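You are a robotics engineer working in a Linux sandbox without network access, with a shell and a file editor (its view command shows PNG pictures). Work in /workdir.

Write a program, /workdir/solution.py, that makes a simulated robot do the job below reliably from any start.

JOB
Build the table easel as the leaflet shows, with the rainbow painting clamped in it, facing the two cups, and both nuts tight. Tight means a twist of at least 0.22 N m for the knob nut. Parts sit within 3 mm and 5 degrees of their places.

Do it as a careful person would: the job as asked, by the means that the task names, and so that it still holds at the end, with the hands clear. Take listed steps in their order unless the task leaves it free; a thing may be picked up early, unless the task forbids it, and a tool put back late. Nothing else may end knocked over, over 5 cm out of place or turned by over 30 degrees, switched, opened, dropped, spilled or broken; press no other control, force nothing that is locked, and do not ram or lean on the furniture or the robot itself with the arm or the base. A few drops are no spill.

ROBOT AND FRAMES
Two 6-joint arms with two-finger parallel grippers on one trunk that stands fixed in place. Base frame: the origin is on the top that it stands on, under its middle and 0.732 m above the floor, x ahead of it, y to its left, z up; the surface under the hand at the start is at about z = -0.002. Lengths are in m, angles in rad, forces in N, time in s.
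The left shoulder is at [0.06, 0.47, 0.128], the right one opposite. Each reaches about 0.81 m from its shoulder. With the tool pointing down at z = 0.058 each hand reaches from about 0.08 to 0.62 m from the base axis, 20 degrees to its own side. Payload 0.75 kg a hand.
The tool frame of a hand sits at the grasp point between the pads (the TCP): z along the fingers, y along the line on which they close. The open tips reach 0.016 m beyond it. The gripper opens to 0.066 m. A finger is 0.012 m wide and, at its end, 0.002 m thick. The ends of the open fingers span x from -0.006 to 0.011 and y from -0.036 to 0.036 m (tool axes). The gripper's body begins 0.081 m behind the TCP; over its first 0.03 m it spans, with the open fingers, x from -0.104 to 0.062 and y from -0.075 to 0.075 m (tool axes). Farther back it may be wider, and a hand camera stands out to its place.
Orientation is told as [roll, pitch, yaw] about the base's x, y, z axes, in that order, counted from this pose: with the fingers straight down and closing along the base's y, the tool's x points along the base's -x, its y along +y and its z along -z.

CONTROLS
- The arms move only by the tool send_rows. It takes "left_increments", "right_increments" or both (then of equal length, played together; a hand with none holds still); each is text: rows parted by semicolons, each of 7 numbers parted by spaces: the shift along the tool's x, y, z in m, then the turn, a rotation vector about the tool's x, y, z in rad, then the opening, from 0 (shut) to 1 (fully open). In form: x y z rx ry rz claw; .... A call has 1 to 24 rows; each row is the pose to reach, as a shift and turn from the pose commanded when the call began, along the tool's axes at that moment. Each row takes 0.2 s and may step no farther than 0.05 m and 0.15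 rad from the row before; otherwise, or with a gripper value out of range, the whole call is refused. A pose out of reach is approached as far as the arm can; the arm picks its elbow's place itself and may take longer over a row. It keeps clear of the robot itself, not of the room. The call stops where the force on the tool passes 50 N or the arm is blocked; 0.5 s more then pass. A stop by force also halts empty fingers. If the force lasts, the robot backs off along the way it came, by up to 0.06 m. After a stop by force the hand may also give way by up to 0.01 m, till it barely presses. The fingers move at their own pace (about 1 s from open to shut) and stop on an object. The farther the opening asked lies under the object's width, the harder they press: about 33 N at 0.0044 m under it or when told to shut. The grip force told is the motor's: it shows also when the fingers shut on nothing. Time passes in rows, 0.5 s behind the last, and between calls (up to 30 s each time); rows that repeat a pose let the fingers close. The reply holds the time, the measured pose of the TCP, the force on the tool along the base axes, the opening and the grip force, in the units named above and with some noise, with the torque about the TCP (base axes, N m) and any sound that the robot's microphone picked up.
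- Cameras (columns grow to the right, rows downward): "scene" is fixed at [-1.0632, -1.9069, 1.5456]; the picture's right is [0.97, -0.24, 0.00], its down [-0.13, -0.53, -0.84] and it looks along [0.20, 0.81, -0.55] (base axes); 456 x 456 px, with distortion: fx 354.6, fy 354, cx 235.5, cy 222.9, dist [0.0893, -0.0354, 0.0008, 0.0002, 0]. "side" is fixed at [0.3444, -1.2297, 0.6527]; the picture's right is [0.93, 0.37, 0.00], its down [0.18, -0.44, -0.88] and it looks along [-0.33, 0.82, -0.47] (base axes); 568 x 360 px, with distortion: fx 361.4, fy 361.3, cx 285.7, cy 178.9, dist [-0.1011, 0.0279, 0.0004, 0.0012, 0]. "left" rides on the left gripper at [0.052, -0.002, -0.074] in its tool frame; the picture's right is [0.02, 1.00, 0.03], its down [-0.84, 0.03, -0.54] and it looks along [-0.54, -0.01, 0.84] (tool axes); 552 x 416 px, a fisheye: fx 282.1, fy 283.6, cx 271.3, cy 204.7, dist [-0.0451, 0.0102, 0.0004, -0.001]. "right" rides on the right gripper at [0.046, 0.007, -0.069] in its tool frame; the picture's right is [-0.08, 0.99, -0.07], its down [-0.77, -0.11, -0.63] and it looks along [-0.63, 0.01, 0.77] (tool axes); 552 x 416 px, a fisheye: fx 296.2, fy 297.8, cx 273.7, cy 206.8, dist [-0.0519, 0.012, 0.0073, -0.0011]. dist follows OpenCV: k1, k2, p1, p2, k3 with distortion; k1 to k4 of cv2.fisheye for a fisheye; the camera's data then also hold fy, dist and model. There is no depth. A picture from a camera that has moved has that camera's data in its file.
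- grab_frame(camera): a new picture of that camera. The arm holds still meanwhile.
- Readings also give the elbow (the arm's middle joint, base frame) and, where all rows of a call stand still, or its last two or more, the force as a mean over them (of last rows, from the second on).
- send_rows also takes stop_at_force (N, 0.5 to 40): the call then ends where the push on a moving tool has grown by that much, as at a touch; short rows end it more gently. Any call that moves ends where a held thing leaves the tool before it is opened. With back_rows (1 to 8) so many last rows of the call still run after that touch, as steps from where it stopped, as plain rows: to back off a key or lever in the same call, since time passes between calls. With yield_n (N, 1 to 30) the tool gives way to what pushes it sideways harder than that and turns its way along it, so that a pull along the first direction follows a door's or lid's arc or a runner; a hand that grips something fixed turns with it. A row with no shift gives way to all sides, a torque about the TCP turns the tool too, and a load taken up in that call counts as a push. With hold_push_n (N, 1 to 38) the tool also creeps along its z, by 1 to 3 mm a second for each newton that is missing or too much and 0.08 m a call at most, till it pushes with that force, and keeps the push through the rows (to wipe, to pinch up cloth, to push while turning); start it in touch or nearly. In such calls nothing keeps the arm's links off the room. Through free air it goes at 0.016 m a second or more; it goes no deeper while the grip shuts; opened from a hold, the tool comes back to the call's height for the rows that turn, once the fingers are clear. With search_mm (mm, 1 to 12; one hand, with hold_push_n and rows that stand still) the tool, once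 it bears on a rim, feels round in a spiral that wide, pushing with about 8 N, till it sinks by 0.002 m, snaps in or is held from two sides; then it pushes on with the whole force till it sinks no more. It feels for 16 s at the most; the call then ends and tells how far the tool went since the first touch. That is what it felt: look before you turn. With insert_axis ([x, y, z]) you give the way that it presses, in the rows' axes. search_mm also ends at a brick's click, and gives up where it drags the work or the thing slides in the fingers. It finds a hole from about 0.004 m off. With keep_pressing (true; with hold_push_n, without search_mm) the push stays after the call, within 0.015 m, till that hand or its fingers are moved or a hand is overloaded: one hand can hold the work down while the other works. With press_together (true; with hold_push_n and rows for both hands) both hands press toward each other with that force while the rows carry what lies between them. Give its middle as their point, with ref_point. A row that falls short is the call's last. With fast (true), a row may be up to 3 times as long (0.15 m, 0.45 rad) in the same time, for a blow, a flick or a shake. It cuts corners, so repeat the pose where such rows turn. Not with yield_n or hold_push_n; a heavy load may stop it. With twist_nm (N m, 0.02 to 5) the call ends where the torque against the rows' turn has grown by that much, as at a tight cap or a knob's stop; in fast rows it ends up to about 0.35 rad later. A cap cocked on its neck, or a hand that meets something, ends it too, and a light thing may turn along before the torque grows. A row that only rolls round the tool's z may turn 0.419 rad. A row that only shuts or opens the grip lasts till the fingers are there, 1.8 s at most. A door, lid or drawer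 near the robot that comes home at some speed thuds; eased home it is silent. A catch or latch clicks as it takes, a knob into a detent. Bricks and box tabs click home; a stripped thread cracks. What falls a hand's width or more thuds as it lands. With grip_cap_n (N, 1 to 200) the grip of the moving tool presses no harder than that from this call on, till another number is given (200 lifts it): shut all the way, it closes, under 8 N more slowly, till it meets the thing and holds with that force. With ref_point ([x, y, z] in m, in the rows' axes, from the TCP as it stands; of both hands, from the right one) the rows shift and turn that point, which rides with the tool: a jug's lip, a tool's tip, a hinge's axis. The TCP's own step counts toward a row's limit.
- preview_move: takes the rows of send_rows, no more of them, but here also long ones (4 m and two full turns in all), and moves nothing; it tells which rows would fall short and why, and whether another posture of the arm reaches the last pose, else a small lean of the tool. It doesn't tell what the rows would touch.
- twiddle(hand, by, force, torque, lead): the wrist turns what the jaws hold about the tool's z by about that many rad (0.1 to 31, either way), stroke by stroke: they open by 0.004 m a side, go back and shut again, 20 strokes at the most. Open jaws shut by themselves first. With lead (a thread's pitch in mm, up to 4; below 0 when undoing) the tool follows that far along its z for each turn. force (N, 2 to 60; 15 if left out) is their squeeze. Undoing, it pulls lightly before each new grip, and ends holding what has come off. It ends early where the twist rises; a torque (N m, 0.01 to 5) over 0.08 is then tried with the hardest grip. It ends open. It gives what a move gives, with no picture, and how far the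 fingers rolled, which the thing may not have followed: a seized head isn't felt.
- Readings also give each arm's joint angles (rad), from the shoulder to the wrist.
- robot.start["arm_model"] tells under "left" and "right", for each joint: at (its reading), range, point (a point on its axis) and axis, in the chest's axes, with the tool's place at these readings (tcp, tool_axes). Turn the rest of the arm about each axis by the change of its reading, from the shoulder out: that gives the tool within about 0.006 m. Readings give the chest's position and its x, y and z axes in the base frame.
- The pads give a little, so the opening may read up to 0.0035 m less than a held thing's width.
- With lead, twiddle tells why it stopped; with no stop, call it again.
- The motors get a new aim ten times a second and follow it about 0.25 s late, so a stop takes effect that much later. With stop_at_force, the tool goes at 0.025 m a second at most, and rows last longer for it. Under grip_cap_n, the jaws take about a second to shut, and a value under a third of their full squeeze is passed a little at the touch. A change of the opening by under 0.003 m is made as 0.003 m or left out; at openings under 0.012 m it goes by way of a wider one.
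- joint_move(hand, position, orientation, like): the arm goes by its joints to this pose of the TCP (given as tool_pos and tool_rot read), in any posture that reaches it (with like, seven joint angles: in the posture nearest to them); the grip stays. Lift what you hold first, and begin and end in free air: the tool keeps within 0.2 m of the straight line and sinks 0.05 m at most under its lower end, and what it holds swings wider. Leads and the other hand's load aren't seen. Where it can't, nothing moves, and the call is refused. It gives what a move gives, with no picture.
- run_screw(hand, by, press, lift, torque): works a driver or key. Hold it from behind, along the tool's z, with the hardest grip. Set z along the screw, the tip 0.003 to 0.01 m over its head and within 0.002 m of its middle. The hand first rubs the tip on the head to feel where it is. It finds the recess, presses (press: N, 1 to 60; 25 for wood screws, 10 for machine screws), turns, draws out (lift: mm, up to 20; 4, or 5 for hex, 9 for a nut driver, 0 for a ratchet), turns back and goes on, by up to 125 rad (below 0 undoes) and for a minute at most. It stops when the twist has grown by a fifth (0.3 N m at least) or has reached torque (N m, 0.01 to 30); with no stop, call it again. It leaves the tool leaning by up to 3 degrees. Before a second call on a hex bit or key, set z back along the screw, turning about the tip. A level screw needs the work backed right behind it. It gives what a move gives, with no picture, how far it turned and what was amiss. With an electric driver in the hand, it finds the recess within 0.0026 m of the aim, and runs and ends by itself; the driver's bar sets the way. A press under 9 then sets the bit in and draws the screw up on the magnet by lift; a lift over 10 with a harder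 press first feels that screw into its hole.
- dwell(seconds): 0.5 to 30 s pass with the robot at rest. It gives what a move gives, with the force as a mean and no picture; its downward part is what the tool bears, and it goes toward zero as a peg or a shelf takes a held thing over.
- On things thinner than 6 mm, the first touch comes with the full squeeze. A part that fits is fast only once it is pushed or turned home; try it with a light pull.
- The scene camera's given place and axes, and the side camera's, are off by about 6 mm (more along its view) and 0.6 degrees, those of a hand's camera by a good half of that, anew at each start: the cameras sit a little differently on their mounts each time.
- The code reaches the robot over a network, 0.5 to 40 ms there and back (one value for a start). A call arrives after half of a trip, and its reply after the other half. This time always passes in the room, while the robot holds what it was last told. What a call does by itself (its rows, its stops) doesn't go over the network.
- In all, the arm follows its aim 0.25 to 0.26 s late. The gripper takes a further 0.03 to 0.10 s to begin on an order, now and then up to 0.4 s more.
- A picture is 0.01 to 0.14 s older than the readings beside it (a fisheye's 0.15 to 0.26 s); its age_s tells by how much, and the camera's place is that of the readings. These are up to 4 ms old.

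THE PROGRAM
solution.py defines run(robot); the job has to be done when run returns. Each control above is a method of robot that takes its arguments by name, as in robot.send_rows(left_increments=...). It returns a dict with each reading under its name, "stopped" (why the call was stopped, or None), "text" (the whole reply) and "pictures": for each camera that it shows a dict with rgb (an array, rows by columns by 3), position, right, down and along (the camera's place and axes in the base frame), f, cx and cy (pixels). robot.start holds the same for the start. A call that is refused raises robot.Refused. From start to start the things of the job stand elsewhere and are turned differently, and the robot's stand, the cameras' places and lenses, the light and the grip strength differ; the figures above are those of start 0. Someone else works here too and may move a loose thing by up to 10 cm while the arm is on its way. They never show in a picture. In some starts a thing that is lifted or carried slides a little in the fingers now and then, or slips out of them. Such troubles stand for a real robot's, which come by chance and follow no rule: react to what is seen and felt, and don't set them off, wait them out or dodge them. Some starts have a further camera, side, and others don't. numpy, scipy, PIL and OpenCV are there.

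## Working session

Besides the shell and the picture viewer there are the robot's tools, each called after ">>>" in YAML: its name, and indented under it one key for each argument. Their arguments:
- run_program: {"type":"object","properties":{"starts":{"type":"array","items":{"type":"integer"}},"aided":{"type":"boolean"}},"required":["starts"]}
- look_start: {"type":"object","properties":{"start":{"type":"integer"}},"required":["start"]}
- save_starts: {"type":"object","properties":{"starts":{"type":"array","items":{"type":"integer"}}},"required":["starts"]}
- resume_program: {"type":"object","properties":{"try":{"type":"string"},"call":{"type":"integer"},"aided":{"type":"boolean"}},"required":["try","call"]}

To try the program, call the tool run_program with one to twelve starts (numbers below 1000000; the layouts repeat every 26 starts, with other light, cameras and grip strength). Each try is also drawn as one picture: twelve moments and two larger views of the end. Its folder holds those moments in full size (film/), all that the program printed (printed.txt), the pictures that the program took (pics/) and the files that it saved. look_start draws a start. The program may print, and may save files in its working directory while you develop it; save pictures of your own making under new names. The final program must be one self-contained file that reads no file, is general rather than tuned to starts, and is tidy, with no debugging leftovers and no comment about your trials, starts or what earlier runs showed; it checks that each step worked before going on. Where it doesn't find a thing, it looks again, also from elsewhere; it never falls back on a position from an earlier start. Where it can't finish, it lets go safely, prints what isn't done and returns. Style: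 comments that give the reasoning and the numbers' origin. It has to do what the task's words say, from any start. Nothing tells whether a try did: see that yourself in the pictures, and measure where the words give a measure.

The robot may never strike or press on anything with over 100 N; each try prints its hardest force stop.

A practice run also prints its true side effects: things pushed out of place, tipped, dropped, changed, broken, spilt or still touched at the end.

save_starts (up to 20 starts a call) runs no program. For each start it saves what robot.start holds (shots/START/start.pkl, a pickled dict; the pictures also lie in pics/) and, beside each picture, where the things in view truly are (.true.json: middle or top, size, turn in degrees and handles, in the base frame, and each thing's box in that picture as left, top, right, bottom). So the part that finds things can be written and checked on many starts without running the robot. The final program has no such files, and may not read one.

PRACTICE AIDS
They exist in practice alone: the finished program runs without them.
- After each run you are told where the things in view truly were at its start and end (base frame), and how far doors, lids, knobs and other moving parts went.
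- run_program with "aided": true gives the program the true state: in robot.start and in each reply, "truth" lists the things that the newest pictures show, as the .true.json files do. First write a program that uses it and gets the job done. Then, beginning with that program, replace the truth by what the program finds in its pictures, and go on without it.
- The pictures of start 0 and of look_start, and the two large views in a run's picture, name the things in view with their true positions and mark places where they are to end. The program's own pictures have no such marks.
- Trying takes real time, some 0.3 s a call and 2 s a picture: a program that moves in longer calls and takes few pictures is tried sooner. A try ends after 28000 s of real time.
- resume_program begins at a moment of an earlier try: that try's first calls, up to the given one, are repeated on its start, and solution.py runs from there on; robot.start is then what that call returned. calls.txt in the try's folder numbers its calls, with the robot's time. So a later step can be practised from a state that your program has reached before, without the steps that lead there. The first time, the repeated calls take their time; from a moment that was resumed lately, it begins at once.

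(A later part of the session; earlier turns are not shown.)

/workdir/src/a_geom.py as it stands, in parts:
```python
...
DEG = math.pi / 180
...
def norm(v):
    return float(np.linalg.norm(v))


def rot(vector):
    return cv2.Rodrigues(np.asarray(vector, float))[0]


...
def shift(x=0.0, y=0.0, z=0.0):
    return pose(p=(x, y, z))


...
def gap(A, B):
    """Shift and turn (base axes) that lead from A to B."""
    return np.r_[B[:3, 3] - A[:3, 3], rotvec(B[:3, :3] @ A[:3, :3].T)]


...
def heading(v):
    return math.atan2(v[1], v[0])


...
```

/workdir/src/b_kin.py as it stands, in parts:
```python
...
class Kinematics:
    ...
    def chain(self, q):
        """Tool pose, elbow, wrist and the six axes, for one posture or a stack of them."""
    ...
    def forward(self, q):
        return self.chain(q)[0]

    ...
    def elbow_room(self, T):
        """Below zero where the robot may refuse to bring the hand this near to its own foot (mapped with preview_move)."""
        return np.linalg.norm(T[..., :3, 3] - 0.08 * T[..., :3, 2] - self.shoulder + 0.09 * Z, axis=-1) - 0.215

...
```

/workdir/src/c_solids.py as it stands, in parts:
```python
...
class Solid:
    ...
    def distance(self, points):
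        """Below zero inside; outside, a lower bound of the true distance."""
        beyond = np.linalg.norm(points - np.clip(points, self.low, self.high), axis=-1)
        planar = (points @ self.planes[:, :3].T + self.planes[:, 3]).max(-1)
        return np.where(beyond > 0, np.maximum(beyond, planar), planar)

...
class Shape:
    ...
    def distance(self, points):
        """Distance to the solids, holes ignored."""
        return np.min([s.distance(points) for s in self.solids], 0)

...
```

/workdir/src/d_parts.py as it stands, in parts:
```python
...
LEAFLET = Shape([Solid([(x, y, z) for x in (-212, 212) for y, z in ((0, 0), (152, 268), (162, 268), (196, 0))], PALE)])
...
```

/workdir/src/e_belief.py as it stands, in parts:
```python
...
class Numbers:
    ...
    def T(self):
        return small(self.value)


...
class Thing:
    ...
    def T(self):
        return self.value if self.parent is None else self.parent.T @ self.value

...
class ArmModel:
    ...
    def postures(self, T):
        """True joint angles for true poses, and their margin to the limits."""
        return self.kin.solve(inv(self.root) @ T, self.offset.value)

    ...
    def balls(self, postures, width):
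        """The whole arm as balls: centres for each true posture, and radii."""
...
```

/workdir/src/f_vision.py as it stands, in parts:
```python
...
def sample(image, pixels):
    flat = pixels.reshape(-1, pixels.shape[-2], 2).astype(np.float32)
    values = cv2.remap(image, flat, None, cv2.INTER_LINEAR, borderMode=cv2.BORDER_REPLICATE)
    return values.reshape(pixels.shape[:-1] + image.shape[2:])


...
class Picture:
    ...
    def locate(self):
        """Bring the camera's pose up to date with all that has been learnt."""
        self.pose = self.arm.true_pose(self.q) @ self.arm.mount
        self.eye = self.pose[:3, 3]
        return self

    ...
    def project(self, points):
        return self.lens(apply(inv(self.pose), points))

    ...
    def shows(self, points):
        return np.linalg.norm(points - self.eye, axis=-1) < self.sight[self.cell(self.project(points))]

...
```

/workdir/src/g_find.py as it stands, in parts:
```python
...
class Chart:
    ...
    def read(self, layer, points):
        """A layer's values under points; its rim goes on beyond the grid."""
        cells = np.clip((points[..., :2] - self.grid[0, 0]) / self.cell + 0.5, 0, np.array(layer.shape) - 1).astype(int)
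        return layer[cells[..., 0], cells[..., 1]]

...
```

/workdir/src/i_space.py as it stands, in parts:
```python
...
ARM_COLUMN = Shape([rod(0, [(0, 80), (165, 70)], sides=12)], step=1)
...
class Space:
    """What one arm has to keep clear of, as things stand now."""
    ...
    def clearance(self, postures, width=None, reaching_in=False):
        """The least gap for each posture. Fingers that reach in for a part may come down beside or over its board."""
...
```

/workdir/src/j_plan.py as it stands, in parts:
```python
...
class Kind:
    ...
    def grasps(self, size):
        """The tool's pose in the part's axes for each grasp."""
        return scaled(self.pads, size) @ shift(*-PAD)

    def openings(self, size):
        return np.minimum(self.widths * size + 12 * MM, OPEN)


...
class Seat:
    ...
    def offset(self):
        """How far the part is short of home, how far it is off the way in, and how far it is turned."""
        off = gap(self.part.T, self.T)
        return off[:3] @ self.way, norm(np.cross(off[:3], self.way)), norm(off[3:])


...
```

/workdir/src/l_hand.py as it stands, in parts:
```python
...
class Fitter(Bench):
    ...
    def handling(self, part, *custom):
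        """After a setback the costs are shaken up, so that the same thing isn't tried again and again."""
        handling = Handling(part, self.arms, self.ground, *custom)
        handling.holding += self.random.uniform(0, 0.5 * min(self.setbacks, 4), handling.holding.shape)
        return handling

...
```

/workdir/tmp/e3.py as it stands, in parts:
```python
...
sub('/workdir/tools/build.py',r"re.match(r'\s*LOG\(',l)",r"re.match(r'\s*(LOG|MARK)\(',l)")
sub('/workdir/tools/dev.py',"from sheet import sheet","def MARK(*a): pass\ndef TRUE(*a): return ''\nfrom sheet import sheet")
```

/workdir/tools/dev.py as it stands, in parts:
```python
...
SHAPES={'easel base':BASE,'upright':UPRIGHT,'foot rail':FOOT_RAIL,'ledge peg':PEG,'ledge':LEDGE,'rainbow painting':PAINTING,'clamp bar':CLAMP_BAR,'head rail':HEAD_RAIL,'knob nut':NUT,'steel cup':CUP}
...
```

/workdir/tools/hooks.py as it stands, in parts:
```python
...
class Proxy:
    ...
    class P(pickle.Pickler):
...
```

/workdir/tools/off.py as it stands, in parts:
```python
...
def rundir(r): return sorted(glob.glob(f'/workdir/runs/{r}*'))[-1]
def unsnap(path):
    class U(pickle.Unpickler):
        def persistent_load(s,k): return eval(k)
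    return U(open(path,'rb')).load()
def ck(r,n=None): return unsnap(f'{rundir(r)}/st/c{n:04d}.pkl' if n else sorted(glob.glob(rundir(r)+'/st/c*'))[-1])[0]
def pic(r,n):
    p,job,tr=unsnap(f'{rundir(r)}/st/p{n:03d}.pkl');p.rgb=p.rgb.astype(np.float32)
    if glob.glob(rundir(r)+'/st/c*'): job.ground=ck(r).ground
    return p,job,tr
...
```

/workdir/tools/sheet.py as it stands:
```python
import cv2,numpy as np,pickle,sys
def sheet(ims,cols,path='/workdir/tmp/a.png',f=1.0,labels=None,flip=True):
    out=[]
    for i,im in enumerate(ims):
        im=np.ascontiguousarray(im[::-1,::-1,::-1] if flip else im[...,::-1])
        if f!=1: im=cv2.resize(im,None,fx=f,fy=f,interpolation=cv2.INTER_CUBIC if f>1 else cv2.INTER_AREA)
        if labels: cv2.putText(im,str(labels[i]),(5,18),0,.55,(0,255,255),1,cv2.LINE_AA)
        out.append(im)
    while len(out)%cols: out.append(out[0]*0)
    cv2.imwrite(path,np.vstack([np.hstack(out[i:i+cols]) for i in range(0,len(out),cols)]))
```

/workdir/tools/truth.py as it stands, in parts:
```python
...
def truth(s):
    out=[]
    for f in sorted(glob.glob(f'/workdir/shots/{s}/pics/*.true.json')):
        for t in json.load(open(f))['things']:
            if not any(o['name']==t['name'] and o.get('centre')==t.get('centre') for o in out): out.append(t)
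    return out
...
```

```bash
cd /workdir && cat > tools/why_grasp.py <<'E'
"""why_grasp.py RUN CALL PART : reach and nearest obstacles for each grasp of a loose part"""
from off import *
def explain(job,part,T=None):
    h=job.handling(part)
    for a,arm in enumerate(job.arms):
        for g in range(len(h.grasps)):
            if not np.isfinite(h.holding[a,g]): continue
            G=(part.T if T is None else T)@h.grasps[g];q,m=arm.postures(G)
            if m<-.05: continue
            c,r=arm.balls(q,h.openings[g]);c=c[0];r=r.copy();r[28:]+=.003
            out=[('table',(c[:,2]-r).min(),(c[:,2]-r).argmin())]
            for b in h.spaces[a].bodies:
                d=b.distance(c)-r
                if b.shape is ARM_COLUMN: d=d[:-8]
                out.append(([k for k,v in globals().items() if v is b.shape][0],d.min(),d.argmin()))
            o=min(out,key=lambda o:o[1])
            if o[1]>-.03: print(a,g,(part.kind.pads[g][:3,3]*1e3).round(),'z',G[:3,2],'xz %.1f m %.2f room %.0f'%(G[2,0],m,arm.kin.elbow_room(G)*1e3),o[0],round(o[1]*1e3),o[2])
if __name__=='__main__':
    job=ck(sys.argv[1],int(sys.argv[2]));job.setbacks=0
    for part in job.parts:
        if part.name.startswith(sys.argv[3]) and not part.seat and part.known: print(part.T[:3].round(3));explain(job,part)
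    print([(b.T[:3,3],heading(b.T[:3,0]),b.size) for b in job.belief.fixed if b.shape is LEAFLET])
E
tools/py tools/why_grasp.py 042_start12 918 clamp | cut -c1-250 | head -40; tools/lg 042_start12 880 918 | grep PIC | tail -4
```

```text
[[-0.29 -0.94 -0.17  0.66]
 [ 0.96 -0.29 -0.05 -0.31]
 [-0.   -0.18  0.98  0.  ]]
1 6 [  0. -13.   9.] z [ 0.17  0.05 -0.98] xz 0.0 m 0.04 room 402 table 1 0
1 7 [  0. -13.  10.] z [ 0.24 -0.2  -0.95] xz 0.3 m 0.02 room 402 LEAFLET -7 55
1 19 [  0. -13.   9.] z [ 0.17  0.05 -0.98] xz -0.0 m 0.03 room 403 table 1 15
1 20 [  0. -13.  10.] z [ 0.24 -0.2  -0.95] xz -0.3 m 0.03 room 402 table 1 15
1 32 [-22. -13.   9.] z [ 0.17  0.05 -0.98] xz 0.0 m 0.02 room 404 table 1 0
1 33 [-22. -13.  10.] z [ 0.24 -0.2  -0.95] xz 0.3 m 0.04 room 403 table 2 0
1 45 [-22. -13.   9.] z [ 0.17  0.05 -0.98] xz -0.0 m 0.01 room 404 table 1 15
1 46 [-22. -13.  10.] z [ 0.24 -0.2  -0.95] xz -0.3 m 0.04 room 403 table 1 15
1 57 [ 22. -13.  10.] z [ 0.09  0.3  -0.95] xz -0.3 m 0.00 room 403 table 1 1
1 58 [ 22. -13.   9.] z [ 0.17  0.05 -0.98] xz 0.0 m 0.04 room 402 table 1 0
1 59 [ 22. -13.  10.] z [ 0.24 -0.2  -0.95] xz 0.3 m -0.01 room 403 LEAFLET -21 55
1 70 [ 22. -13.  10.] z [ 0.09  0.3  -0.95] xz 0.3 m -0.02 room 403 table 2 14
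1 71 [ 22. -13.   9.] z [ 0.17  0.05 -0.98] xz -0.0 m 0.04 room 402 table 1 15
1 72 [ 22. -13.  10.] z [ 0.24 -0.2  -0.95] xz -0.3 m 0.01 room 402 table 1 15
1 84 [-42. -13.   9.] z [ 0.17  0.05 -0.98] xz 0.0 m -0.00 room 405 table 1 0
1 85 [-42. -13.  10.] z [ 0.24 -0.2  -0.95] xz 0.3 m 0.04 room 403 table 2 0
1 86 [-42. -13.  11.] z [ 0.29 -0.43 -0.85] xz 0.5 m -0.03 room 403 table 2 0
1 97 [-42. -13.   9.] z [ 0.17  0.05 -0.98] xz -0.0 m -0.03 room 406 table 1 15
1 98 [-42. -13.  10.] z [ 0.24 -0.2  -0.95] xz -0.3 m 0.04 room 404 table 1 15
1 99 [-42. -13.  11.] z [ 0.29 -0.43 -0.85] xz -0.5 m -0.01 room 403 table 1 15
1 109 [ 42. -13.  10.] z [ 0.09  0.3  -0.95] xz -0.3 m 0.03 room 402 table 1 1
1 110 [ 42. -13.   9.] z [ 0.17  0.05 -0.98] xz 0.0 m 0.04 room 402 LEAFLET -10 53
1 122 [ 42. -13.  10.] z [ 0.09  0.3  -0.95] xz 0.3 m 0.02 room 402 table 2 14
1 123 [ 42. -13.   9.] z [ 0.17  0.05 -0.98] xz -0.0 m 0.04 room 402 table 1 15
1 124 [ 42. -13.  10.] z [ 0.24 -0.2  -0.95] xz -0.3 m -0.05 room 403 table 1 15
1 137 [-72. -13.  10.] z [ 0.24 -0.2  -0.95] xz 0.3 m 0.03 room 406 table 2 0
1 138 [-72. -13.  11.] z [ 0.29 -0.43 -0.85] xz 0.5 m 0.01 room 405 table 2 0
1 150 [-72. -13.  10.] z [ 0.24 -0.2  -0.95] xz -0.3 m 0.02 room 406 table 1 15
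1 151 [-72. -13.  11.] z [ 0.29 -0.43 -0.85] xz -0.5 m 0.02 room 405 table 1 15
1 161 [ 72. -13.  10.] z [ 0.09  0.3  -0.95] xz -0.3 m 0.04 room 403 LEAFLET -2 53
1 162 [ 72. -13.   9.] z [ 0.17  0.05 -0.98] xz 0.0 m 0.01 room 404 LEAFLET -11 53
1 174 [ 72. -13.  10.] z [ 0.09  0.3  -0.95] xz 0.3 m 0.04 room 403 table 2 14
1 175 [ 72. -13.   9.] z [ 0.17  0.05 -0.98] xz -0.0 m 0.02 room 403 table 1 15
[(array([0.52, 0.03, 0.  ]), -1.467748297132416, np.float64(0.9771720508186892)), (array([ 0.65, -0.9 ,  0.  ]), -1.3834090906082932, np.float64(1.0391228507501908))]
 911 PIC 148 right
 913 PIC 149 right
 916 PIC 150 right
 918 PIC 151 right
```

```bash
cd /workdir && cat > tmp/p3.py <<'E'
from off import *
job=ck('042_start12',918);job.setbacks=0
part=[p for p in job.parts if p.name=='clamp bar'][0];h=job.handling(part);arm=job.arms[1]
print(arm.kin.low,arm.kin.high,arm.offset.value,arm.kin.upper,arm.kin.fore,arm.kin.hand,arm.kin.bend)
for g in (6,33,85):
    for up in ((0,0,0),(0,0,.045),(-.02,0,.045)): print(g,*arm.postures(shift(*up)@part.T@h.grasps[g]))
import json
R=[]
for s in range(26):
    for t in truth(s):
        if t['name'] in SHAPES:
            c=np.array(t['centre']);R.append((round(min(norm(c[:2]-[.06,y]) for y in(.47,-.47)),3),s,t['name'],c[:2].round(2).tolist(),t['yaw']))
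for r in sorted(R)[-14:]: print(r)
E
tools/py tmp/p3.py; tools/lg 042_start6 780 790 2 | grep -E "PIC|cand" | cut -c1-100 | tail -32; grep -B12 -A6 "arm was blocked" runs/042_start6/log.txt | grep -v " fit " | cut -c1-150
```

```text
[-3.05 -1.82  0.03 -3.05 -1.83 -3.05] [3.05 1.22 3.11 3.05 2.2  3.05] [ 0.02  0.   -0.   -0.02 -0.03 -0.  ] 0.30592930555930725 0.29994607848745075 0.1997455130910329 0.19583519631858182
6 [ 0.26  1.12  0.42  0.01  1.42 -1.6 ] 0.03912909615815428
6 [ 0.26  1.16  0.2   0.01  1.6  -1.6 ] -0.10158464404797796
6 [ 0.27  0.94  0.64  0.    1.39 -1.59] 0.14660967380474216
33 [ 0.32  1.14  0.42 -0.27  1.42 -1.5 ] 0.035655077781148986
33 [ 0.32  1.17  0.2  -0.27  1.6  -1.55] -0.09978495953480482
33 [ 0.33  0.95  0.64 -0.27  1.39 -1.48] 0.14654943878836807
85 [ 0.29  1.13  0.42 -0.26  1.41 -1.53] 0.03833183905919779
85 [ 0.29  1.17  0.2  -0.26  1.59 -1.58] -0.09860102723374031
85 [ 0.3   0.94  0.64 -0.27  1.38 -1.51] 0.14929023309277495
(0.548, 16, 'easel base', [0.39, 0.03], -84.0)
(0.552, 14, 'easel base', [0.39, -0.03], -99.0)
(0.552, 23, 'easel base', [0.39, 0.03], -86.0)
(0.555, 2, 'easel base', [0.37, 0.01], -99.0)
(0.557, 0, 'clamp bar', [0.4, 0.03], 118.0)
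(0.558, 18, 'foot rail', [0.56, -0.22], -32.0)
(0.56, 19, 'easel base', [0.38, 0.01], -87.0)
(0.563, 1, 'clamp bar', [0.4, -0.02], -108.0)
(0.566, 12, 'easel base', [0.41, 0.03], -72.0)
(0.567, 15, 'knob nut', [0.45, 0.06], -14.0)
(0.599, 7, 'rainbow painting', [0.62, 0.26], -89.0)
(0.6, 2, 'ledge peg', [0.65, -0.35], 61.0)
(0.612, 24, 'rainbow painting', [0.57, 0.14], -79.0)
(0.629, 12, 'clamp bar', [0.67, -0.31], 106.0)
 784 PIC 128 left
 786 PIC 129 left
 786 clamp bar cand 0.41 [98. 42. 11.] -71 0.53
 786 clamp bar cand 0.37 [90. 39. 11.] 106 0.51
 786 clamp bar cand 0.34 [83. 85. 11.] -71 0.52
 786 clamp bar cand 0.34 [108.  12.  11.] -71 0.36
 786 clamp bar cand 0.31 [142.  49.  11.] 109 0.07
 786 clamp bar cand 0.28 [82. 72. 11.] 113 0.4
 786 clamp bar cand 0.27 [118. -18.  11.] -71 0.46
 786 clamp bar cand 0.27 [ 71. 135.  11.] -78 0.37
 789 PIC 130 left
 789 clamp bar cand 0.65 [82. 22. 11.] 109 0.7
 789 clamp bar cand 0.49 [83. 20. 11.] -71 0.52
 789 clamp bar cand 0.38 [73. 50. 11.] -71 0.4
 789 clamp bar cand 0.35 [96. -8. 11.] -68 0.34
 789 clamp bar cand 0.34 [72. 54. 11.] 106 0.34
 789 clamp bar cand 0.34 [63. 77. 11.] -71 0.14
 789 clamp bar cand 0.3 [ 47. 144.  11.] 103 0.16
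 789 clamp bar cand 0.3 [ 73. -20.  11.] -88 0.19
1|1430 PIC 212 right
1|1432 SAID send_rows ["right hand out of reach, approached as far as the arm can: row 6 (row 6: the arm would meet the robot's body; short by 0.043 m
1|1432 TROUBLE the right arm was stopped: stopped in row 7 (right hand): the arm was blocked; the commanded pose is now the measured one
1|1436 PIC 213 right
```

```bash
cd /workdir && grep "arm was blocked" runs/042_start6/log.txt | head -1; tools/lq 042_start6 1370 1480; cat > tmp/p3.py <<'E'
from off import *
for n in (211,212,213):
    p,job,tr=pic('042_start6',n);a=job.arms[1];print(n,a.q,a.T[:3,3],a.T[:3,2],a.T[:3,0])
job=ck('042_start6',1432);a=job.arms[1];print(a.q,a.T[:3,3],a.T[:3,2],a.T[:3,0],a.kin.elbow_room(a.T),Space(a,job.ground).clearance(a.posture),a.kin.chain(a.q)[1:3])
E
tools/py tmp/p3.py
```

```text
1|1432 SAID send_rows ["right hand out of reach, approached as far as the arm can: row 6 (row 6: the arm would meet the robot's body; short by 0.043 m and 0.07 rad)", 'stopped in row 7 (right hand): the arm was blocked; the commanded pose is now the measured one'] stopped in row 7 (right hand): the arm was blocked; the commanded pose is now the measured one
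1376 stroke 1 2.64 30.0 [ 0.61 -0.97 13.34] TRUE [-0.3 -3. 7.1] tilt 1
1384 stroke 2 2.64 30.2 [-0.44 -1.59 13.95] TRUE [ 0.6 -3.1 6.1] tilt 1
1392 stroke 3 2.64 30.0 [-0.99 0.44 13.34] TRUE [ 0.6 -3.1 5.1] tilt 1
1400 stroke 4 2.64 30.0 [-0.05 0.23 15.45] TRUE [ 0.6 -3.1 4.1] tilt 1
1409 stroke 5 2.64 30.0 [-0.83 -0.74 13.86] TRUE [ 0.6 -3.1 3.1] tilt 1
1418 stroke 6 2.64 30.2 [-0.33 -0.54 13.55] TRUE [ 0.6 -3.1 2.1] tilt 1
1426 look_at peg 0.93 [1.19 0.19 6.21] TRUE [ 1.7 -0.6 -0.4] tilt 86
1426 press right [-0.32 -0.13 0.94]
1432 SAID send_rows ["right hand out of reach, approached as far as the arm can: row 6 (row 6: the arm would meet the robot's body; short by 0.04 m and 0.07 rad
1432 TROUBLE the right arm was stopped: stopped in row 7 (right hand): the arm was blocked; the commanded pose is now the measured one
1436 look_at peg 0.92 [1.42 0.12 4.16] TRUE [ 1.7 -0.6 -0.4] tilt 86
1436 press right [-0.54 -0.54 0.64]
1458 look_at peg 0.96 [0.66 0.29 1.28] TRUE [-0.3 -0.4 -0.4] tilt 88
1464 look_at peg 0.89 [1.33 0.35 5.23] TRUE [-2.2 -0.7 -0.4] tilt 86
1464 press left [-0.32 0.13 0.94]
211 [ 0.72  1.23  0.06  0.97  2.21 -1.3 ] [ 0.35 -0.04  0.14] [-0.78  0.2  -0.6 ] [ 0.42 -0.55 -0.72]
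212 [0.58 1.23 0.06 1.04 2.21 0.58] [ 0.4  -0.08  0.15] [-0.77  0.33 -0.55] [-0.63 -0.56  0.55]
213 [0.61 0.85 1.06 0.89 1.86 0.59] [ 0.35 -0.08  0.09] [-0.81  0.35 -0.47] [-0.54 -0.13  0.83]
[0.58 1.23 0.06 1.05 2.21 0.59] [ 0.4  -0.08  0.16] [-0.77  0.33 -0.54] [-0.63 -0.55  0.55] 0.35123211603016624 [0.02] (array([ 0.31, -0.3 ,  0.17]), array([ 0.55, -0.15,  0.26]))
```

```bash
cd /workdir && tools/lg 042_start6 1410 1432 | cut -c1-100; cat > tmp/p3.py <<'E'
from off import *
for n in range(207,214):
    p,job,tr=pic('042_start6',n);a=job.arms[1];print(n,p.arm.side,a.q,a.wish,a.T[:3,3],gap(a.aim,a.kin.forward(a.q))*1e3)
print(a.offset.value)
E
tools/py tmp/p3.py; grep -n "joints allow" -r runs/0[01]*/printed.txt runs/0[01]*/log.txt 2>/dev/null | head -2 | cut -c1-400
```

```text
1414 PIC 210 right
1416 settle 2 0.7 0.4
1418 stroke 6 2.64 30.2 [-0.33 -0.54 13.55] TRUE [ 0.6 -3.1  2.1] tilt 1
1426 PIC 211 right
1426 look_at peg 0.93 [1.19 0.19 6.21] TRUE [ 1.7 -0.6 -0.4] tilt 86
1426 press right [-0.32 -0.13  0.94]
1430 PIC 212 right
1432 SAID send_rows ["right hand out of reach, approached as far as the arm can: row 6 (row 6: the a
1432 TROUBLE the right arm was stopped: stopped in row 7 (right hand): the arm was blocked; the comm
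1432 MARK fit the nuts real 2653 cpu 175 clock 2404.7 rss 471
207 right [ 1.05  0.67  0.3  -0.01  2.18 -2.76] [ 1.06  0.53  0.66 -0.    1.96 -2.7 ] [ 0.3  -0.05  0.3 ] [  2.12   4.14  10.08 -31.13  16.22   4.25]
208 right [ 1.05  0.67  0.3  -0.02  2.18 -2.76] [ 1.06  0.52  0.66 -0.    1.96 -2.7 ] [ 0.3  -0.05  0.3 ] [  3.03   2.98  10.6  -34.41  13.27  -2.7 ]
209 right [ 1.05  0.68  0.3  -0.02  2.17 -2.76] [ 1.07  0.52  0.66 -0.    1.96 -2.7 ] [ 0.3  -0.05  0.3 ] [  4.6    5.32   6.33 -36.15  14.61   4.1 ]
210 right [ 1.06  0.68  0.28 -0.02  2.18 -2.76] [ 1.07  0.52  0.66 -0.    1.96 -2.7 ] [ 0.3  -0.05  0.3 ] [  4.88   5.24   7.4  -37.09  15.94  -1.47]
211 right [ 0.72  1.23  0.06  0.97  2.21 -1.3 ] [ 0.68  0.89  0.91  0.88  1.96 -1.67] [ 0.35 -0.04  0.14] [  20.34   31.84   23.82  -52.08 -130.5     2.74]
212 right [0.58 1.23 0.06 1.04 2.21 0.58] [ 0.46  0.43  2.07  1.46  1.26 -0.48] [ 0.4  -0.08  0.15] [  82.53   48.35   63.57 -411.33   14.38  664.3 ]
213 right [0.61 0.85 1.06 0.89 1.86 0.59] [0.61 0.85 1.05 0.89 1.85 0.64] [ 0.35 -0.08  0.09] [  1.03  -3.    -8.2  -14.59  12.02  -2.06]
[ 0.    0.   -0.01  0.01 -0.    0.06]
runs/004_start4/printed.txt:147:dict_keys(['stopped', 'text', 'clock', 'left_tool_pos', 'left_tool_rot', 'left_contact_force', 'left_torque', 'left_width', 'left_grasp_force', 'left_joint angles', 'left_elbow', 'right_tool_pos', 'right_tool_rot', 'right_contact_force', 'right_torque', 'right_width', 'right_grasp_force', 'right_joint angles', 'right_elbow', "left joints allow a turn about the tool'
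runs/004_start4/printed.txt:165:left joints allow a turn about the tool's z of: [4.014, -2.094]
```

```bash
cd /workdir && cat > tmp/p3.py <<'E'
from off import *
import re
run=sys.argv[1]
L=open(rundir(run)+'/log.txt').read()
for c,n in re.findall(r'\|\s*(\d+) PIC (\d+)',L):
    if int(sys.argv[2])<=int(c)<=int(sys.argv[3]):
        p,job,tr=unsnap(f'{rundir(run)}/st/p{int(n):03d}.pkl');a=p.arm;print(c,n,a.side,(a.T[:3,3]*1e3).round(),(gap(a.aim,a.kin.forward(a.q))*1e3).round(),'trim',(a.trim*1e3).round(),'q-wish',((a.posture-a.wish)*1e3).round())
E
tools/py tmp/p3.py 042_start6 1345 1420;  tools/py tmp/p3.py 042_start6 1180 1260
```

```text
1346 201 left [328. 106. 122.] [ 4.  5. -3. 18.  9. 16.] trim [0. 0. 0. 0. 0. 0.] q-wish [  8.  -8. -14.  -6.  11.  -4.]
1350 202 left [290. 166.  88.] [ 0.  6. -1.  5. -2. -2.] trim [0. 0. 0. 0. 0. 0.] q-wish [  7.  -6. -14.   2.  10.   0.]
1353 203 left [287. 166.  83.] [ 1. 14. -2.  6.  1.  7.] trim [-9.  4. 12.  1. -9.  1.] q-wish [ 18. -12.  17.   9.   6.  10.]
1367 204 left [295. 144. 105.] [ 3.  4. -2.  2.  3. 11.] trim [0. 0. 0. 0. 0. 0.] q-wish [  9.  -2. -15.  -8.   3.  -1.]
1373 205 right [293. -51. 307.] [ -0.   2.  14. -26.  17.  11.] trim [0. 0. 0. 0. 0. 0.] q-wish [  -4.  155. -397.    4.  240.   -4.]
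1381 206 right [297. -51. 304.] [  3.   3.  11. -33.  14.   2.] trim [0. 0. 0. 0. 0. 0.] q-wish [  -7.  160. -394.   -3.  236.   -2.]
1389 207 right [297. -50. 303.] [  2.   4.  10. -31.  16.   4.] trim [0. 0. 0. 0. 0. 0.] q-wish [  -5.  148. -366.    0.  219.   -0.]
1397 208 right [297. -51. 303.] [  3.   3.  11. -34.  13.  -3.] trim [0. 0. 0. 0. 0. 0.] q-wish [  -6.  147. -364.   -5.  220.    3.]
1405 209 right [298. -49. 299.] [  5.   5.   6. -36.  15.   4.] trim [0. 0. 0. 0. 0. 0.] q-wish [  -6.  156. -364.   -5.  213.   -4.]
1414 210 right [297. -49. 300.] [  5.   5.   7. -37.  16.  -1.] trim [ 1. -7. 11. -0. -4.  0.] q-wish [  -6.  162. -382.   -4.  226.    1.]
1180 182 left [282.  83. 312.] [11. -3. 25.  9.  7. 13.] trim [-7.  0. 10. -7. -2. -1.] q-wish [   6.   67. -226.   -9.  148.    0.]
1189 183 left [282.  85. 310.] [11. -2. 24. 14.  8. 13.] trim [-8.  2. 14. -5. -5. -3.] q-wish [   5.   68. -220.   -4.  149.    0.]
1197 184 left [281.  85. 310.] [10. -2. 24. 12. 10. 12.] trim [-8.  2. 14. -5. -5. -3.] q-wish [   5.   65. -214.   -8.  146.    0.]
1205 185 left [280.  87. 309.] [ 9. -0. 23. 15. 12. 17.] trim [-8.  2. 14. -5. -5. -3.] q-wish [   5.   54. -192.   -7.  138.   -4.]
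1213 186 left [279.  87. 310.] [ 9.  0. 24. 13. 11. 15.] trim [-8.  2. 14. -5. -5. -3.] q-wish [   5.   50. -190.   -7.  137.   -2.]
1223 187 right [331. -90.  93.] [  42.  464. -208.  280.  969. -712.] trim [0. 0. 0. 0. 0. 0.] q-wish [ 952.  965. -281.  918. -230. 1463.]
1228 188 left [329. 107. 131.] [ 5.  5. -3. 18.  2. 15.] trim [0. 0. 0. 0. 0. 0.] q-wish [  7.  -6. -20.  -1.  11.  -3.]
1232 189 left [293. 165.  90.] [  3.   6.  -0.  18.  12. -35.] trim [0. 0. 0. 0. 0. 0.] q-wish [  7.  14. -57.  37.  45. -31.]
1236 190 left [286. 165.  82.] [ 1. 14. -3. 10.  5. 12.] trim [-10.   3.  14.   3.  -9.   2.] q-wish [ 19. -11.  20.  10.   4.   7.]
1249 191 left [277. 145.  99.] [ 1.  6. -3.  9.  1.  6.] trim [0. 0. 0. 0. 0. 0.] q-wish [  9.  -3. -10.  -0.   4.  12.]
1253 192 right [367. -65.  56.] [  1.  -1.  -4. -12.   0.  -9.] trim [0. 0. 0. 0. 0. 0.] q-wish [ 4. -6. -4. -1.  1.  3.]
1258 193 right [367. -67.  53.] [  2.  -1.   4. -11.   1.  -9.] trim [-2.  2.  7. -1. -3.  1.] q-wish [ -0.  -6. -18.  -2.  22.   5.]
```

```bash
cd /workdir; cat > tools/lay.py <<'E'
"""lay.py starts : top views from the truth"""
exec(open('/workdir/tools/dev.py').read())
ims=[];S=[int(a) for a in sys.argv[1:]]
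for s in S:
    im=np.full((430,700,3),255,np.uint8);P=lambda p:(int(350-p[1]*500),int(390-p[0]*500))
    for y in(.47,-.47): cv2.rectangle(im,P((-.05,y-.11)),P((.17,y+.11)),(90,90,90),1);cv2.circle(im,P((.06,y)),300,(200,200,255),1)
    cv2.circle(im,P((0,0)),29,(90,90,90),1)
    for t in truth(s):
        c,z=np.array(t['centre']),list(t['size']);n=t['name'];R=rot(t['yaw']*DEG*Z)
        if n=='rainbow painting': print(s,t)
        if n in('upright','ledge peg'): continue
        if n=='rainbow painting' and t.get('tilt',0)>40: z[1]=z[2]
        pts=[P(c+R@[a*z[0]/2,b*z[1]/2,0]) for a,b in((1,1),(1,-1),(-1,-1),(-1,1))]
        cv2.polylines(im,[np.array(pts)],True,(255,0,0) if 'paint' in n else (0,130,0) if n in SHAPES else (0,0,0),1,cv2.LINE_AA)
        if z[0]>.08: cv2.putText(im,n[:7],(P(c)[0]-20,P(c)[1]),0,.33,(0,0,200),1,cv2.LINE_AA)
    ims.append(im)
sheet(ims,2,labels=S,flip=False)
E
tools/py tools/lay.py 8 10 20 36 | cut -c1-260; ls shots; grep -il "edge" exp/*.py; cat exp/j5.py
```

```text
8 {'name': 'rainbow painting', 'centre': [0.507, 0.268, 0.009], 'size': [0.12, 0.015, 0.096], 'yaw': -80.0, 'tilt': 86, 'foot_top_z': [-0.003, 0.021], 'box': [315, 198, 395, 270]}
10 {'name': 'rainbow painting', 'centre': [0.413, 0.213, 0.009], 'size': [0.12, 0.015, 0.097], 'yaw': -87.0, 'tilt': 85, 'foot_top_z': [-0.004, 0.022], 'box': [407, 94, 536, 189]}
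20 {'name': 'rainbow painting', 'centre': [0.459, 0.259, 0.005], 'size': [0.125, 0.016, 0.1], 'yaw': -67.0, 'tilt': 90, 'foot_top_z': [-0.003, 0.013], 'box': [267, 113, 390, 225]}
36 {'name': 'rainbow painting', 'centre': [0.417, 0.206, 0.021], 'size': [0.12, 0.015, 0.097], 'yaw': -88.0, 'tilt': 70, 'foot_top_z': [-0.004, 0.046], 'box': [388, 122, 496, 195]}
0
1
10
1004
11
12
13
14
15
16
17
18
19
2
20
2000
21
22
23
24
25
26
3
30
34
35
36
4
46
5
500004
56
6
60
62
7
72
8
87
9
exp/cal4.py
exp/e1.py
exp/j4.py
exp/j5.py
def run(robot):
    job=begin(robot)
    try:
        part=[p for p in job.parts if p.name=='painting'][0];arm=job.arms[0];s=job.belief.size
        def look(tag):
            p=arm.picture();r=DEV['reply']
            LOG(tag,[(t['centre'],t['yaw'],t.get('tilt')) for t in DEV['truth'] if 'paint' in t['name']],arm.width,r['left_grasp_force'],arm.T[:3,3]*1e3,r['left_contact_force'],level=0);return p
        tip=np.array([4.5,0,16])*MM
        def press(T,by):
            job.go(arm,arm.postures(moved(T,.03*Z))[0]);start=moved(T,.006*Z);arm.settle(start,-Z,[tip],.8*MM)
            LOG('gone',arm.glide(start,-Z,.02,.003,push=by),level=0)
        if abs(part.T[0,2])>.8:
            hold=pose(frame(-Y,-Z),8*s*MM*Y)@shift(*-tip)
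            press(part.T@hold,.005);look('pressed')
            T0=part.T;W=arm.root@arm.kin.forward(arm.wish)
            route=[nudged(T0,np.array(d)) for d in ([0,0,0,0,0,-.4],[0,0,0,0,0,-1.3])]
            arm.follow(arm.postures(np.array(route)@inv(T0)@W)[0],.2);look('dragged')
            part.kind.rests[1].put(part,route[-1],8,6);job.let_go(arm,OPEN);job.inspect(part);mark('dragged')
        L,H=102*MM*s,16*MM*s
        pivot=part.T@shift(0,-H/2,-L/2)
        def tool(theta,a):
            A,B=np.array([0,H,L-a]),np.array([0,3*MM,L])
            y=unit(A-B);z=np.cross(SX*X,y);y=y*np.sign(-z[1]);z=z*np.sign(-z[1])
            return pivot@turn(-theta*X)@pose(np.column_stack([SX*X,y,z]),(A+B)/2)@shift(*-tip),norm(A-B)
        th=np.linspace(0,90,25)[1:]*DEG;a=np.linspace(60,50,25)[1:]*MM
        best=[]
        for SX in (1,-1):
            q,m=arm.postures(np.array([tool(*v)[0] for v in zip(th,a)]));c=Space(arm,job.ground,but=[part]).clearance(q,.04,True)
            LOG(SX,m.min(),c.min(),c[-1],level=0);best.append(m.min())
        SX=(1,-1)[np.argmax(best)]
        T,w=tool(0,.060)
        press(T,.005);look('there');mark('there')
        arm.grip(w-.001);edge=np.array([0,-H/2,-L/2])
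        for k in range(9):
            now=math.atan2(part.T[2,2],part.T[2,1])
            if now>88*DEG: break
            more=min(20*DEG,91*DEG-now);P=apply(part.T,edge)*[1,1,0];axis=-part.T[:3,0]
            M=lambda t: shift(*P)@turn(axis*more*t)@shift(*-P)
            fwd=np.cross(axis,Z);T0=arm.T;W=arm.root@arm.kin.forward(arm.wish)
            goal=pose(W[:3,:3],T0[:3,3]-8*MM*Z+4*MM*fwd*(now<50*DEG))
            rows=[];w0=arm.width
            for t in np.linspace(0,1,5)[1:]:
                q=arm.postures(M(t)@between(W,goal,t))[0];arm.lead,arm.wish=np.clip(arm.lead+3*(q-arm.wish),-FRICTION,FRICTION),q
                arm.opening=w0-.0031 if now<35*DEG else arm.opening
                aim=arm.kin.forward(arm.order(q));rows.append(arm.rows(np.array([aim]),arm.opening)['left_increments'])
            arm.aim=aim;arm.call('send_rows',left_increments=';'.join(rows))
            part.put(arm.T@inv(T0)@part.T,spread((1,4,4),(5,1,1)))
            q=job.track(look(k),part);LOG('fit',q,math.atan2(part.T[2,2],part.T[2,1])/DEG,apply(part.T,edge)*1e3,apply(inv(part.T)@arm.T,[tip+arm.width/2*Y,tip-arm.width/2*Y]).ravel()*1e3,level=0)
        job.let_go(arm,OPEN);look('end')
    except Exception: LOG(traceback.format_exc()[-300:],level=0)
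    flush_pic()
```

View /workdir/tmp/a.png

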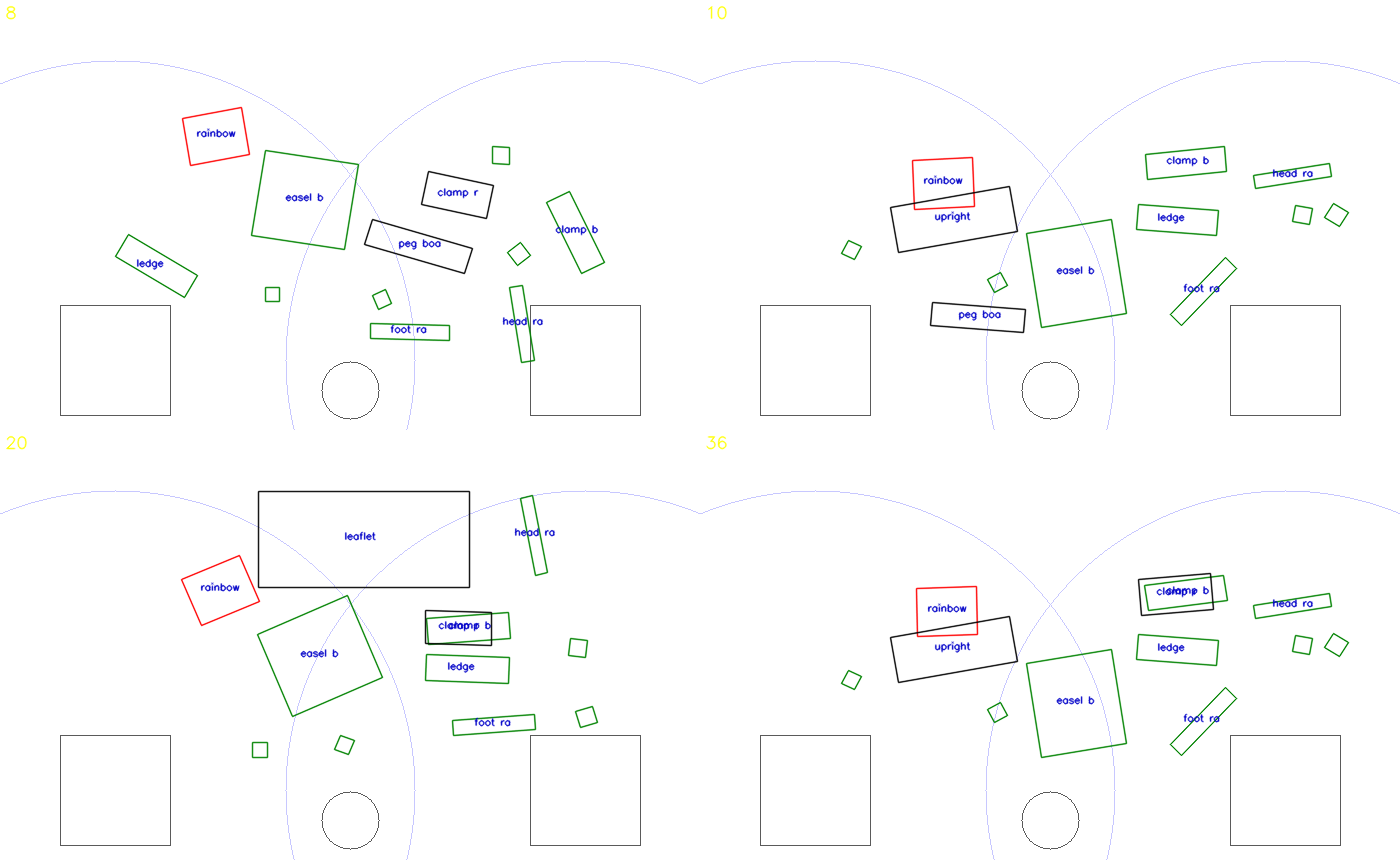

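```bash
cd /workdir
cat > tmp/p4.py <<'E'
from off import *
ims=[]
for run in ('030_start8','030_start10','030_start20'):
    g=np.moveaxis(np.mgrid[0.72:0.15:-0.0012,0.5:-0.1:-0.0012],0,-1);P=np.dstack([g,np.full(g.shape[:2],.012)]);tot=0;W=1e-9
    job=ck(run)
    for f in sorted(glob.glob(rundir(run)+'/st/p*')):
        p,j,tr=unsnap(f);p.rgb=p.rgb.astype(np.float32);p.arm=[a for a in job.arms if a.side==p.arm.side][0];p.locate()
        w=p.shows(P)*((p.eye[2]/np.linalg.norm(P-p.eye,axis=2))**24);tot=tot+w[...,None]*sample(p.rgb,p.project(P));W=W+w
    im=(tot/W[...,None]).astype(np.uint8)
    for r in(.6,.73): cv2.circle(im,(int(.97/.0012),int(.66/.0012)),int(r/.0012),(0,0,255),1)
    ims.append(im)
sheet(ims,3,flip=False)
E
tools/py tmp/p4.py; tools/py tools/lay.py 34 60 62 46 72 | cut -c1-170; tools/py tmp/p4.py
```

```text
34 {'name': 'rainbow painting', 'centre': [0.508, 0.275, 0.009], 'size': [0.12, 0.015, 0.096], 'yaw': -79.0, 'tilt': 86, 'foot_top_z': [-0.003, 0.021], 'box': [311, 219, 
60 {'name': 'rainbow painting', 'centre': [0.502, 0.263, 0.009], 'size': [0.12, 0.015, 0.096], 'yaw': -86.0, 'tilt': 86, 'foot_top_z': [-0.003, 0.02], 'box': [264, 144, 3
62 {'name': 'rainbow painting', 'centre': [0.418, 0.209, 0.022], 'size': [0.12, 0.015, 0.097], 'yaw': -89.0, 'tilt': 72, 'foot_top_z': [-0.004, 0.048], 'box': [342, 111, 
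46 {'name': 'rainbow painting', 'centre': [0.439, 0.247, 0.005], 'size': [0.125, 0.016, 0.1], 'yaw': -61.0, 'tilt': 90, 'foot_top_z': [-0.003, 0.013], 'box': [310, 120, 4
72 {'name': 'rainbow painting', 'centre': [0.455, 0.258, 0.005], 'size': [0.125, 0.016, 0.1], 'yaw': -68.0, 'tilt': 90, 'foot_top_z': [-0.003, 0.013], 'box': [305, 147, 4
```

View /workdir/tmp/a.png

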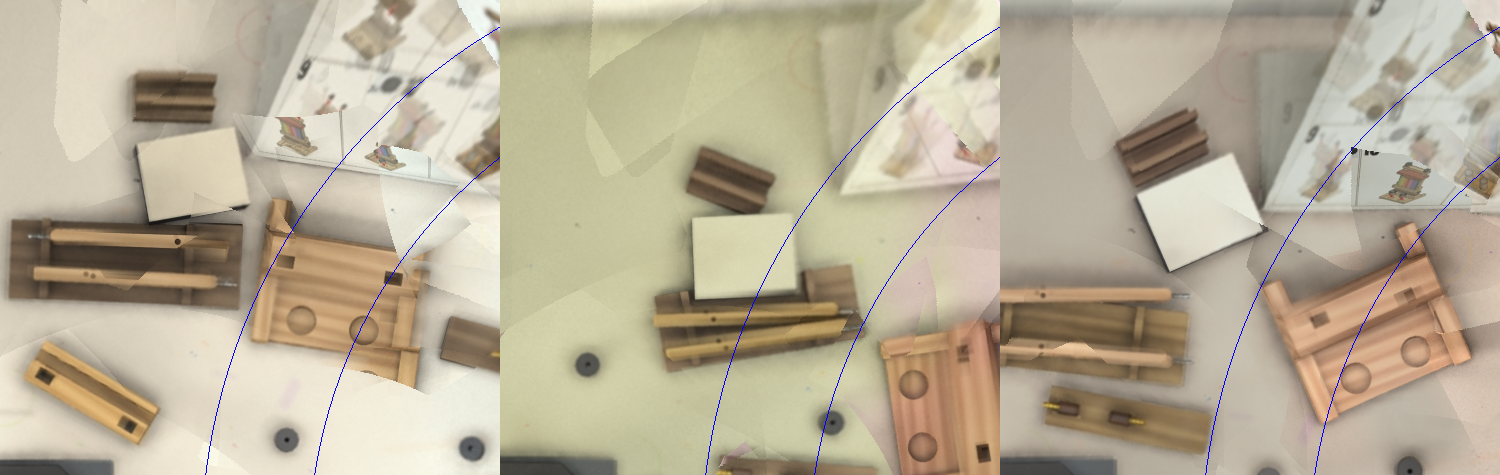

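```bash
cd /workdir && for r in 032 033 034; do echo == $r; sed -E 's/([0-9]\.[0-9]{3})[0-9]+/\1/g; s/  +/ /g' runs/${r}_start20/printed.txt | cut -c1-170 | head -22; done; grep -c grip_cap runs/03[2-4]_start20/solution.py; tail -22 runs/032_start20/solution.py | cut -c1-200
```

```text
== 032
gone 0.004
pressed [([0.46, 0.259, 0.005], -67.0, 90)] 0.065 0.0 [469.43 260.95 32.87] [-4.0, 3.8, 8.6]
dragged [([0.478, 0.434, 0.005], -92.0, 90)] 0.065 0.0 [486.42 436.05 33.39] [-6.7, -1.9, 6.5]
1 -0.026 0.012 0.031
-1 -0.038 0.012 0.031
gone 0.007
there [([0.479, 0.435, 0.005], -92.0, 90)] 0.065 0.1 [504.76 430.35 25.72] [3.1, -0.7, 13.6]
[-0. -0. -0.01]
22 [([0.473, 0.435, 0.021], -92.0, 109)] 0.054 13.5 [495.42 431.28 51.32] [4.9, 0.9, 6.5]
45 [([0.461, 0.435, 0.036], -92.0, 131)] 0.044 8.0 [476.27 431.35 75.35] [5.3, -0.2, 3.5]
68 [([0.444, 0.436, 0.045], -92.0, 150)] 0.034 2.8 [450.06 431.6 91.75] [6.5, -1.4, 3.0]
90 [([0.443, 0.435, 0.045], -92.0, 152)] 0.032 6.7 [447.96 430.79 92.69] [5.4, -1.1, 2.5]
et_go
 arm.straight(moved(arm.T, STANDOFF * withdrawal(arm.T)), 0.2)
 ~~~~~~~~~~~~^^^^^^^^^^^^^^^^^^^^^^^^^^^^^^^^^^^^^^^^^^^^^^^^^
 File "solution.py", line 1281, in straight
 raise Trouble(f"the {self.side} arm can't reach that far")
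<run_path>.Trouble: the left arm can't reach that far

== 033
1 -0.001 0.012 0.04
-1 -0.010 0.012 0.04
gone 0.007
there [([0.479, 0.435, 0.005], -92.0, 90)] 0.065 0.1 [503.98 430.92 24.93] [-0.4, -0.3, 13.7]
[-0. -0. -0.01]
22 [([0.473, 0.435, 0.02], -92.0, 107)] 0.051 11.4 [496.17 431.07 50.37] [4.8, 1.0, 5.3]
45 [([0.46, 0.435, 0.034], -92.0, 128)] 0.038 5.8 [478.67 431.7 76.06] [6.8, 0.2, 1.8]
68 [([0.438, 0.436, 0.043], -92.0, 145)] 0.026 2.2 [448.71 432.41 93.94] [6.4, 0.3, 1.3]
90 [([0.438, 0.436, 0.005], -92.0, 90)] 0.015 0.1 [411.28 433.38 99.61] [4.9, -1.2, -1.3]
end [([0.438, 0.436, 0.005], -92.0, 90)] 0.039 0.1 [397.82 433.28 125.63] [1.0, -0.8, -4.5]
== 034
gone 0.006
pressed [([0.481, 0.434, 0.005], -92.0, 90)] 0.065 0.1 [487.8 434.99 33.27] [-0.3, 0.7, 13.8]
dragged [([0.458, 0.451, 0.005], -109.0, 90)] 0.065 0.1 [485.36 427.77 34.5 ] [7.3, -2.4, 6.8]
1 -0.044 -0.017 -0.017
-1 0.090 -0.017 -0.017
gone 0.005
there [([0.458, 0.451, 0.005], -109.0, 90)] 0.065 0.0 [483.78 450.79 25.64] [-2.3, -0.2, 14.5]
0 [([0.457, 0.452, 0.015], -109.0, 102)] 0.063 5.9 [475.41 453.54 45.76] [5.0, -1.7, 6.0]
fit 0.981 13.084 [415.72 469.64 0.26] [ 0.23 8.7 -12.62 -0.33 4.03 50.81]
1 [([0.453, 0.454, 0.005], -110.0, 90)] 0.061 0.1 [459.05 461.27 55.04] [5.5, -0.7, -1.9]
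fit 0.792 34.810 [412.87 468.47 -22.1 ] [ 4.46 17.11 0.02 4.05 10.05 61.42]
2 [([0.453, 0.454, 0.005], -110.0, 90)] 0.058 0.1 [438.45 470.59 58.47] [5.1, 0.8, -1.2]
fit 0.568 57.825 [429.57 464.59 -25.31] [ 4.44 21.39 -9.06 3.32 10.47 48.71]
3 [([0.454, 0.454, 0.005], -110.0, 90)] 0.058 0.1 [429.93 479.2 64.32] [-2.2, -1.9, 33.1]
fit 0.155 81.481 [454.44 463.01 -13.71] [ 4.44 21.39 -9.06 3.32 10.47 48.71]
 line 1229, in call
 raise Trouble(f"the {self.side} arm was stopped: {reply['stopped']}")
<run_path>.Trouble: the left arm was stopped: stopped in row 4 (left hand): the force on the tool passed its limit at 50 N (the readings are from after the stop); the com

runs/032_start20/solution.py:0
runs/033_start20/solution.py:0
runs/034_start20/solution.py:0
            A,B=np.array([0,H,L-a]),np.array([0,4*MM,L])
            y=unit(A-B);z=np.cross(SX*X,y);y=y*np.sign(-z[1]);z=z*np.sign(-z[1])
            return pivot@turn(-theta*X)@pose(np.column_stack([SX*X,y,z]),(A+B)/2)@shift(*-tip),norm(A-B)
        th=np.linspace(0,90,25)[1:]*DEG;a=np.linspace(60,22,25)[1:]*MM
        best=[]
        for SX in (1,-1):
            q,m=arm.postures(np.array([tool(*v)[0] for v in zip(th,a)]));c=Space(arm,job.ground,but=[part]).clearance(q,.04,True)
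            LOG(SX,m.min(),c.min(),c[-1],level=0);best.append(m.min())
        SX=(1,-1)[np.argmax(best)]
        T,w=tool(0,.060)
        press(T,.005);look('there');mark('there')
        off=gap(T,arm.root@arm.kin.forward(arm.wish))[2]*Z;LOG(off,level=0)
        arm.grip(w-.001)
        for k in range(0,24,6):
            rows=[];
            for t,aa in list(zip(th,a))[k:k+6]:
                T,w=tool(t,aa);q=arm.postures(moved(T,off))[0];arm.lead,arm.wish=np.clip(arm.lead+3*(q-arm.wish),-FRICTION,FRICTION),q
                aim=arm.kin.forward(arm.order(q));rows.append(arm.rows(np.array([aim]),w-.001)['left_increments']);arm.opening=w-.001
            arm.aim=aim;arm.call('send_rows',left_increments=';'.join(rows));look(round(t/DEG))
        job.let_go(arm,.04);look('end')
    except Exception: LOG(traceback.format_exc()[-300:],level=0)
    flush_pic()
```

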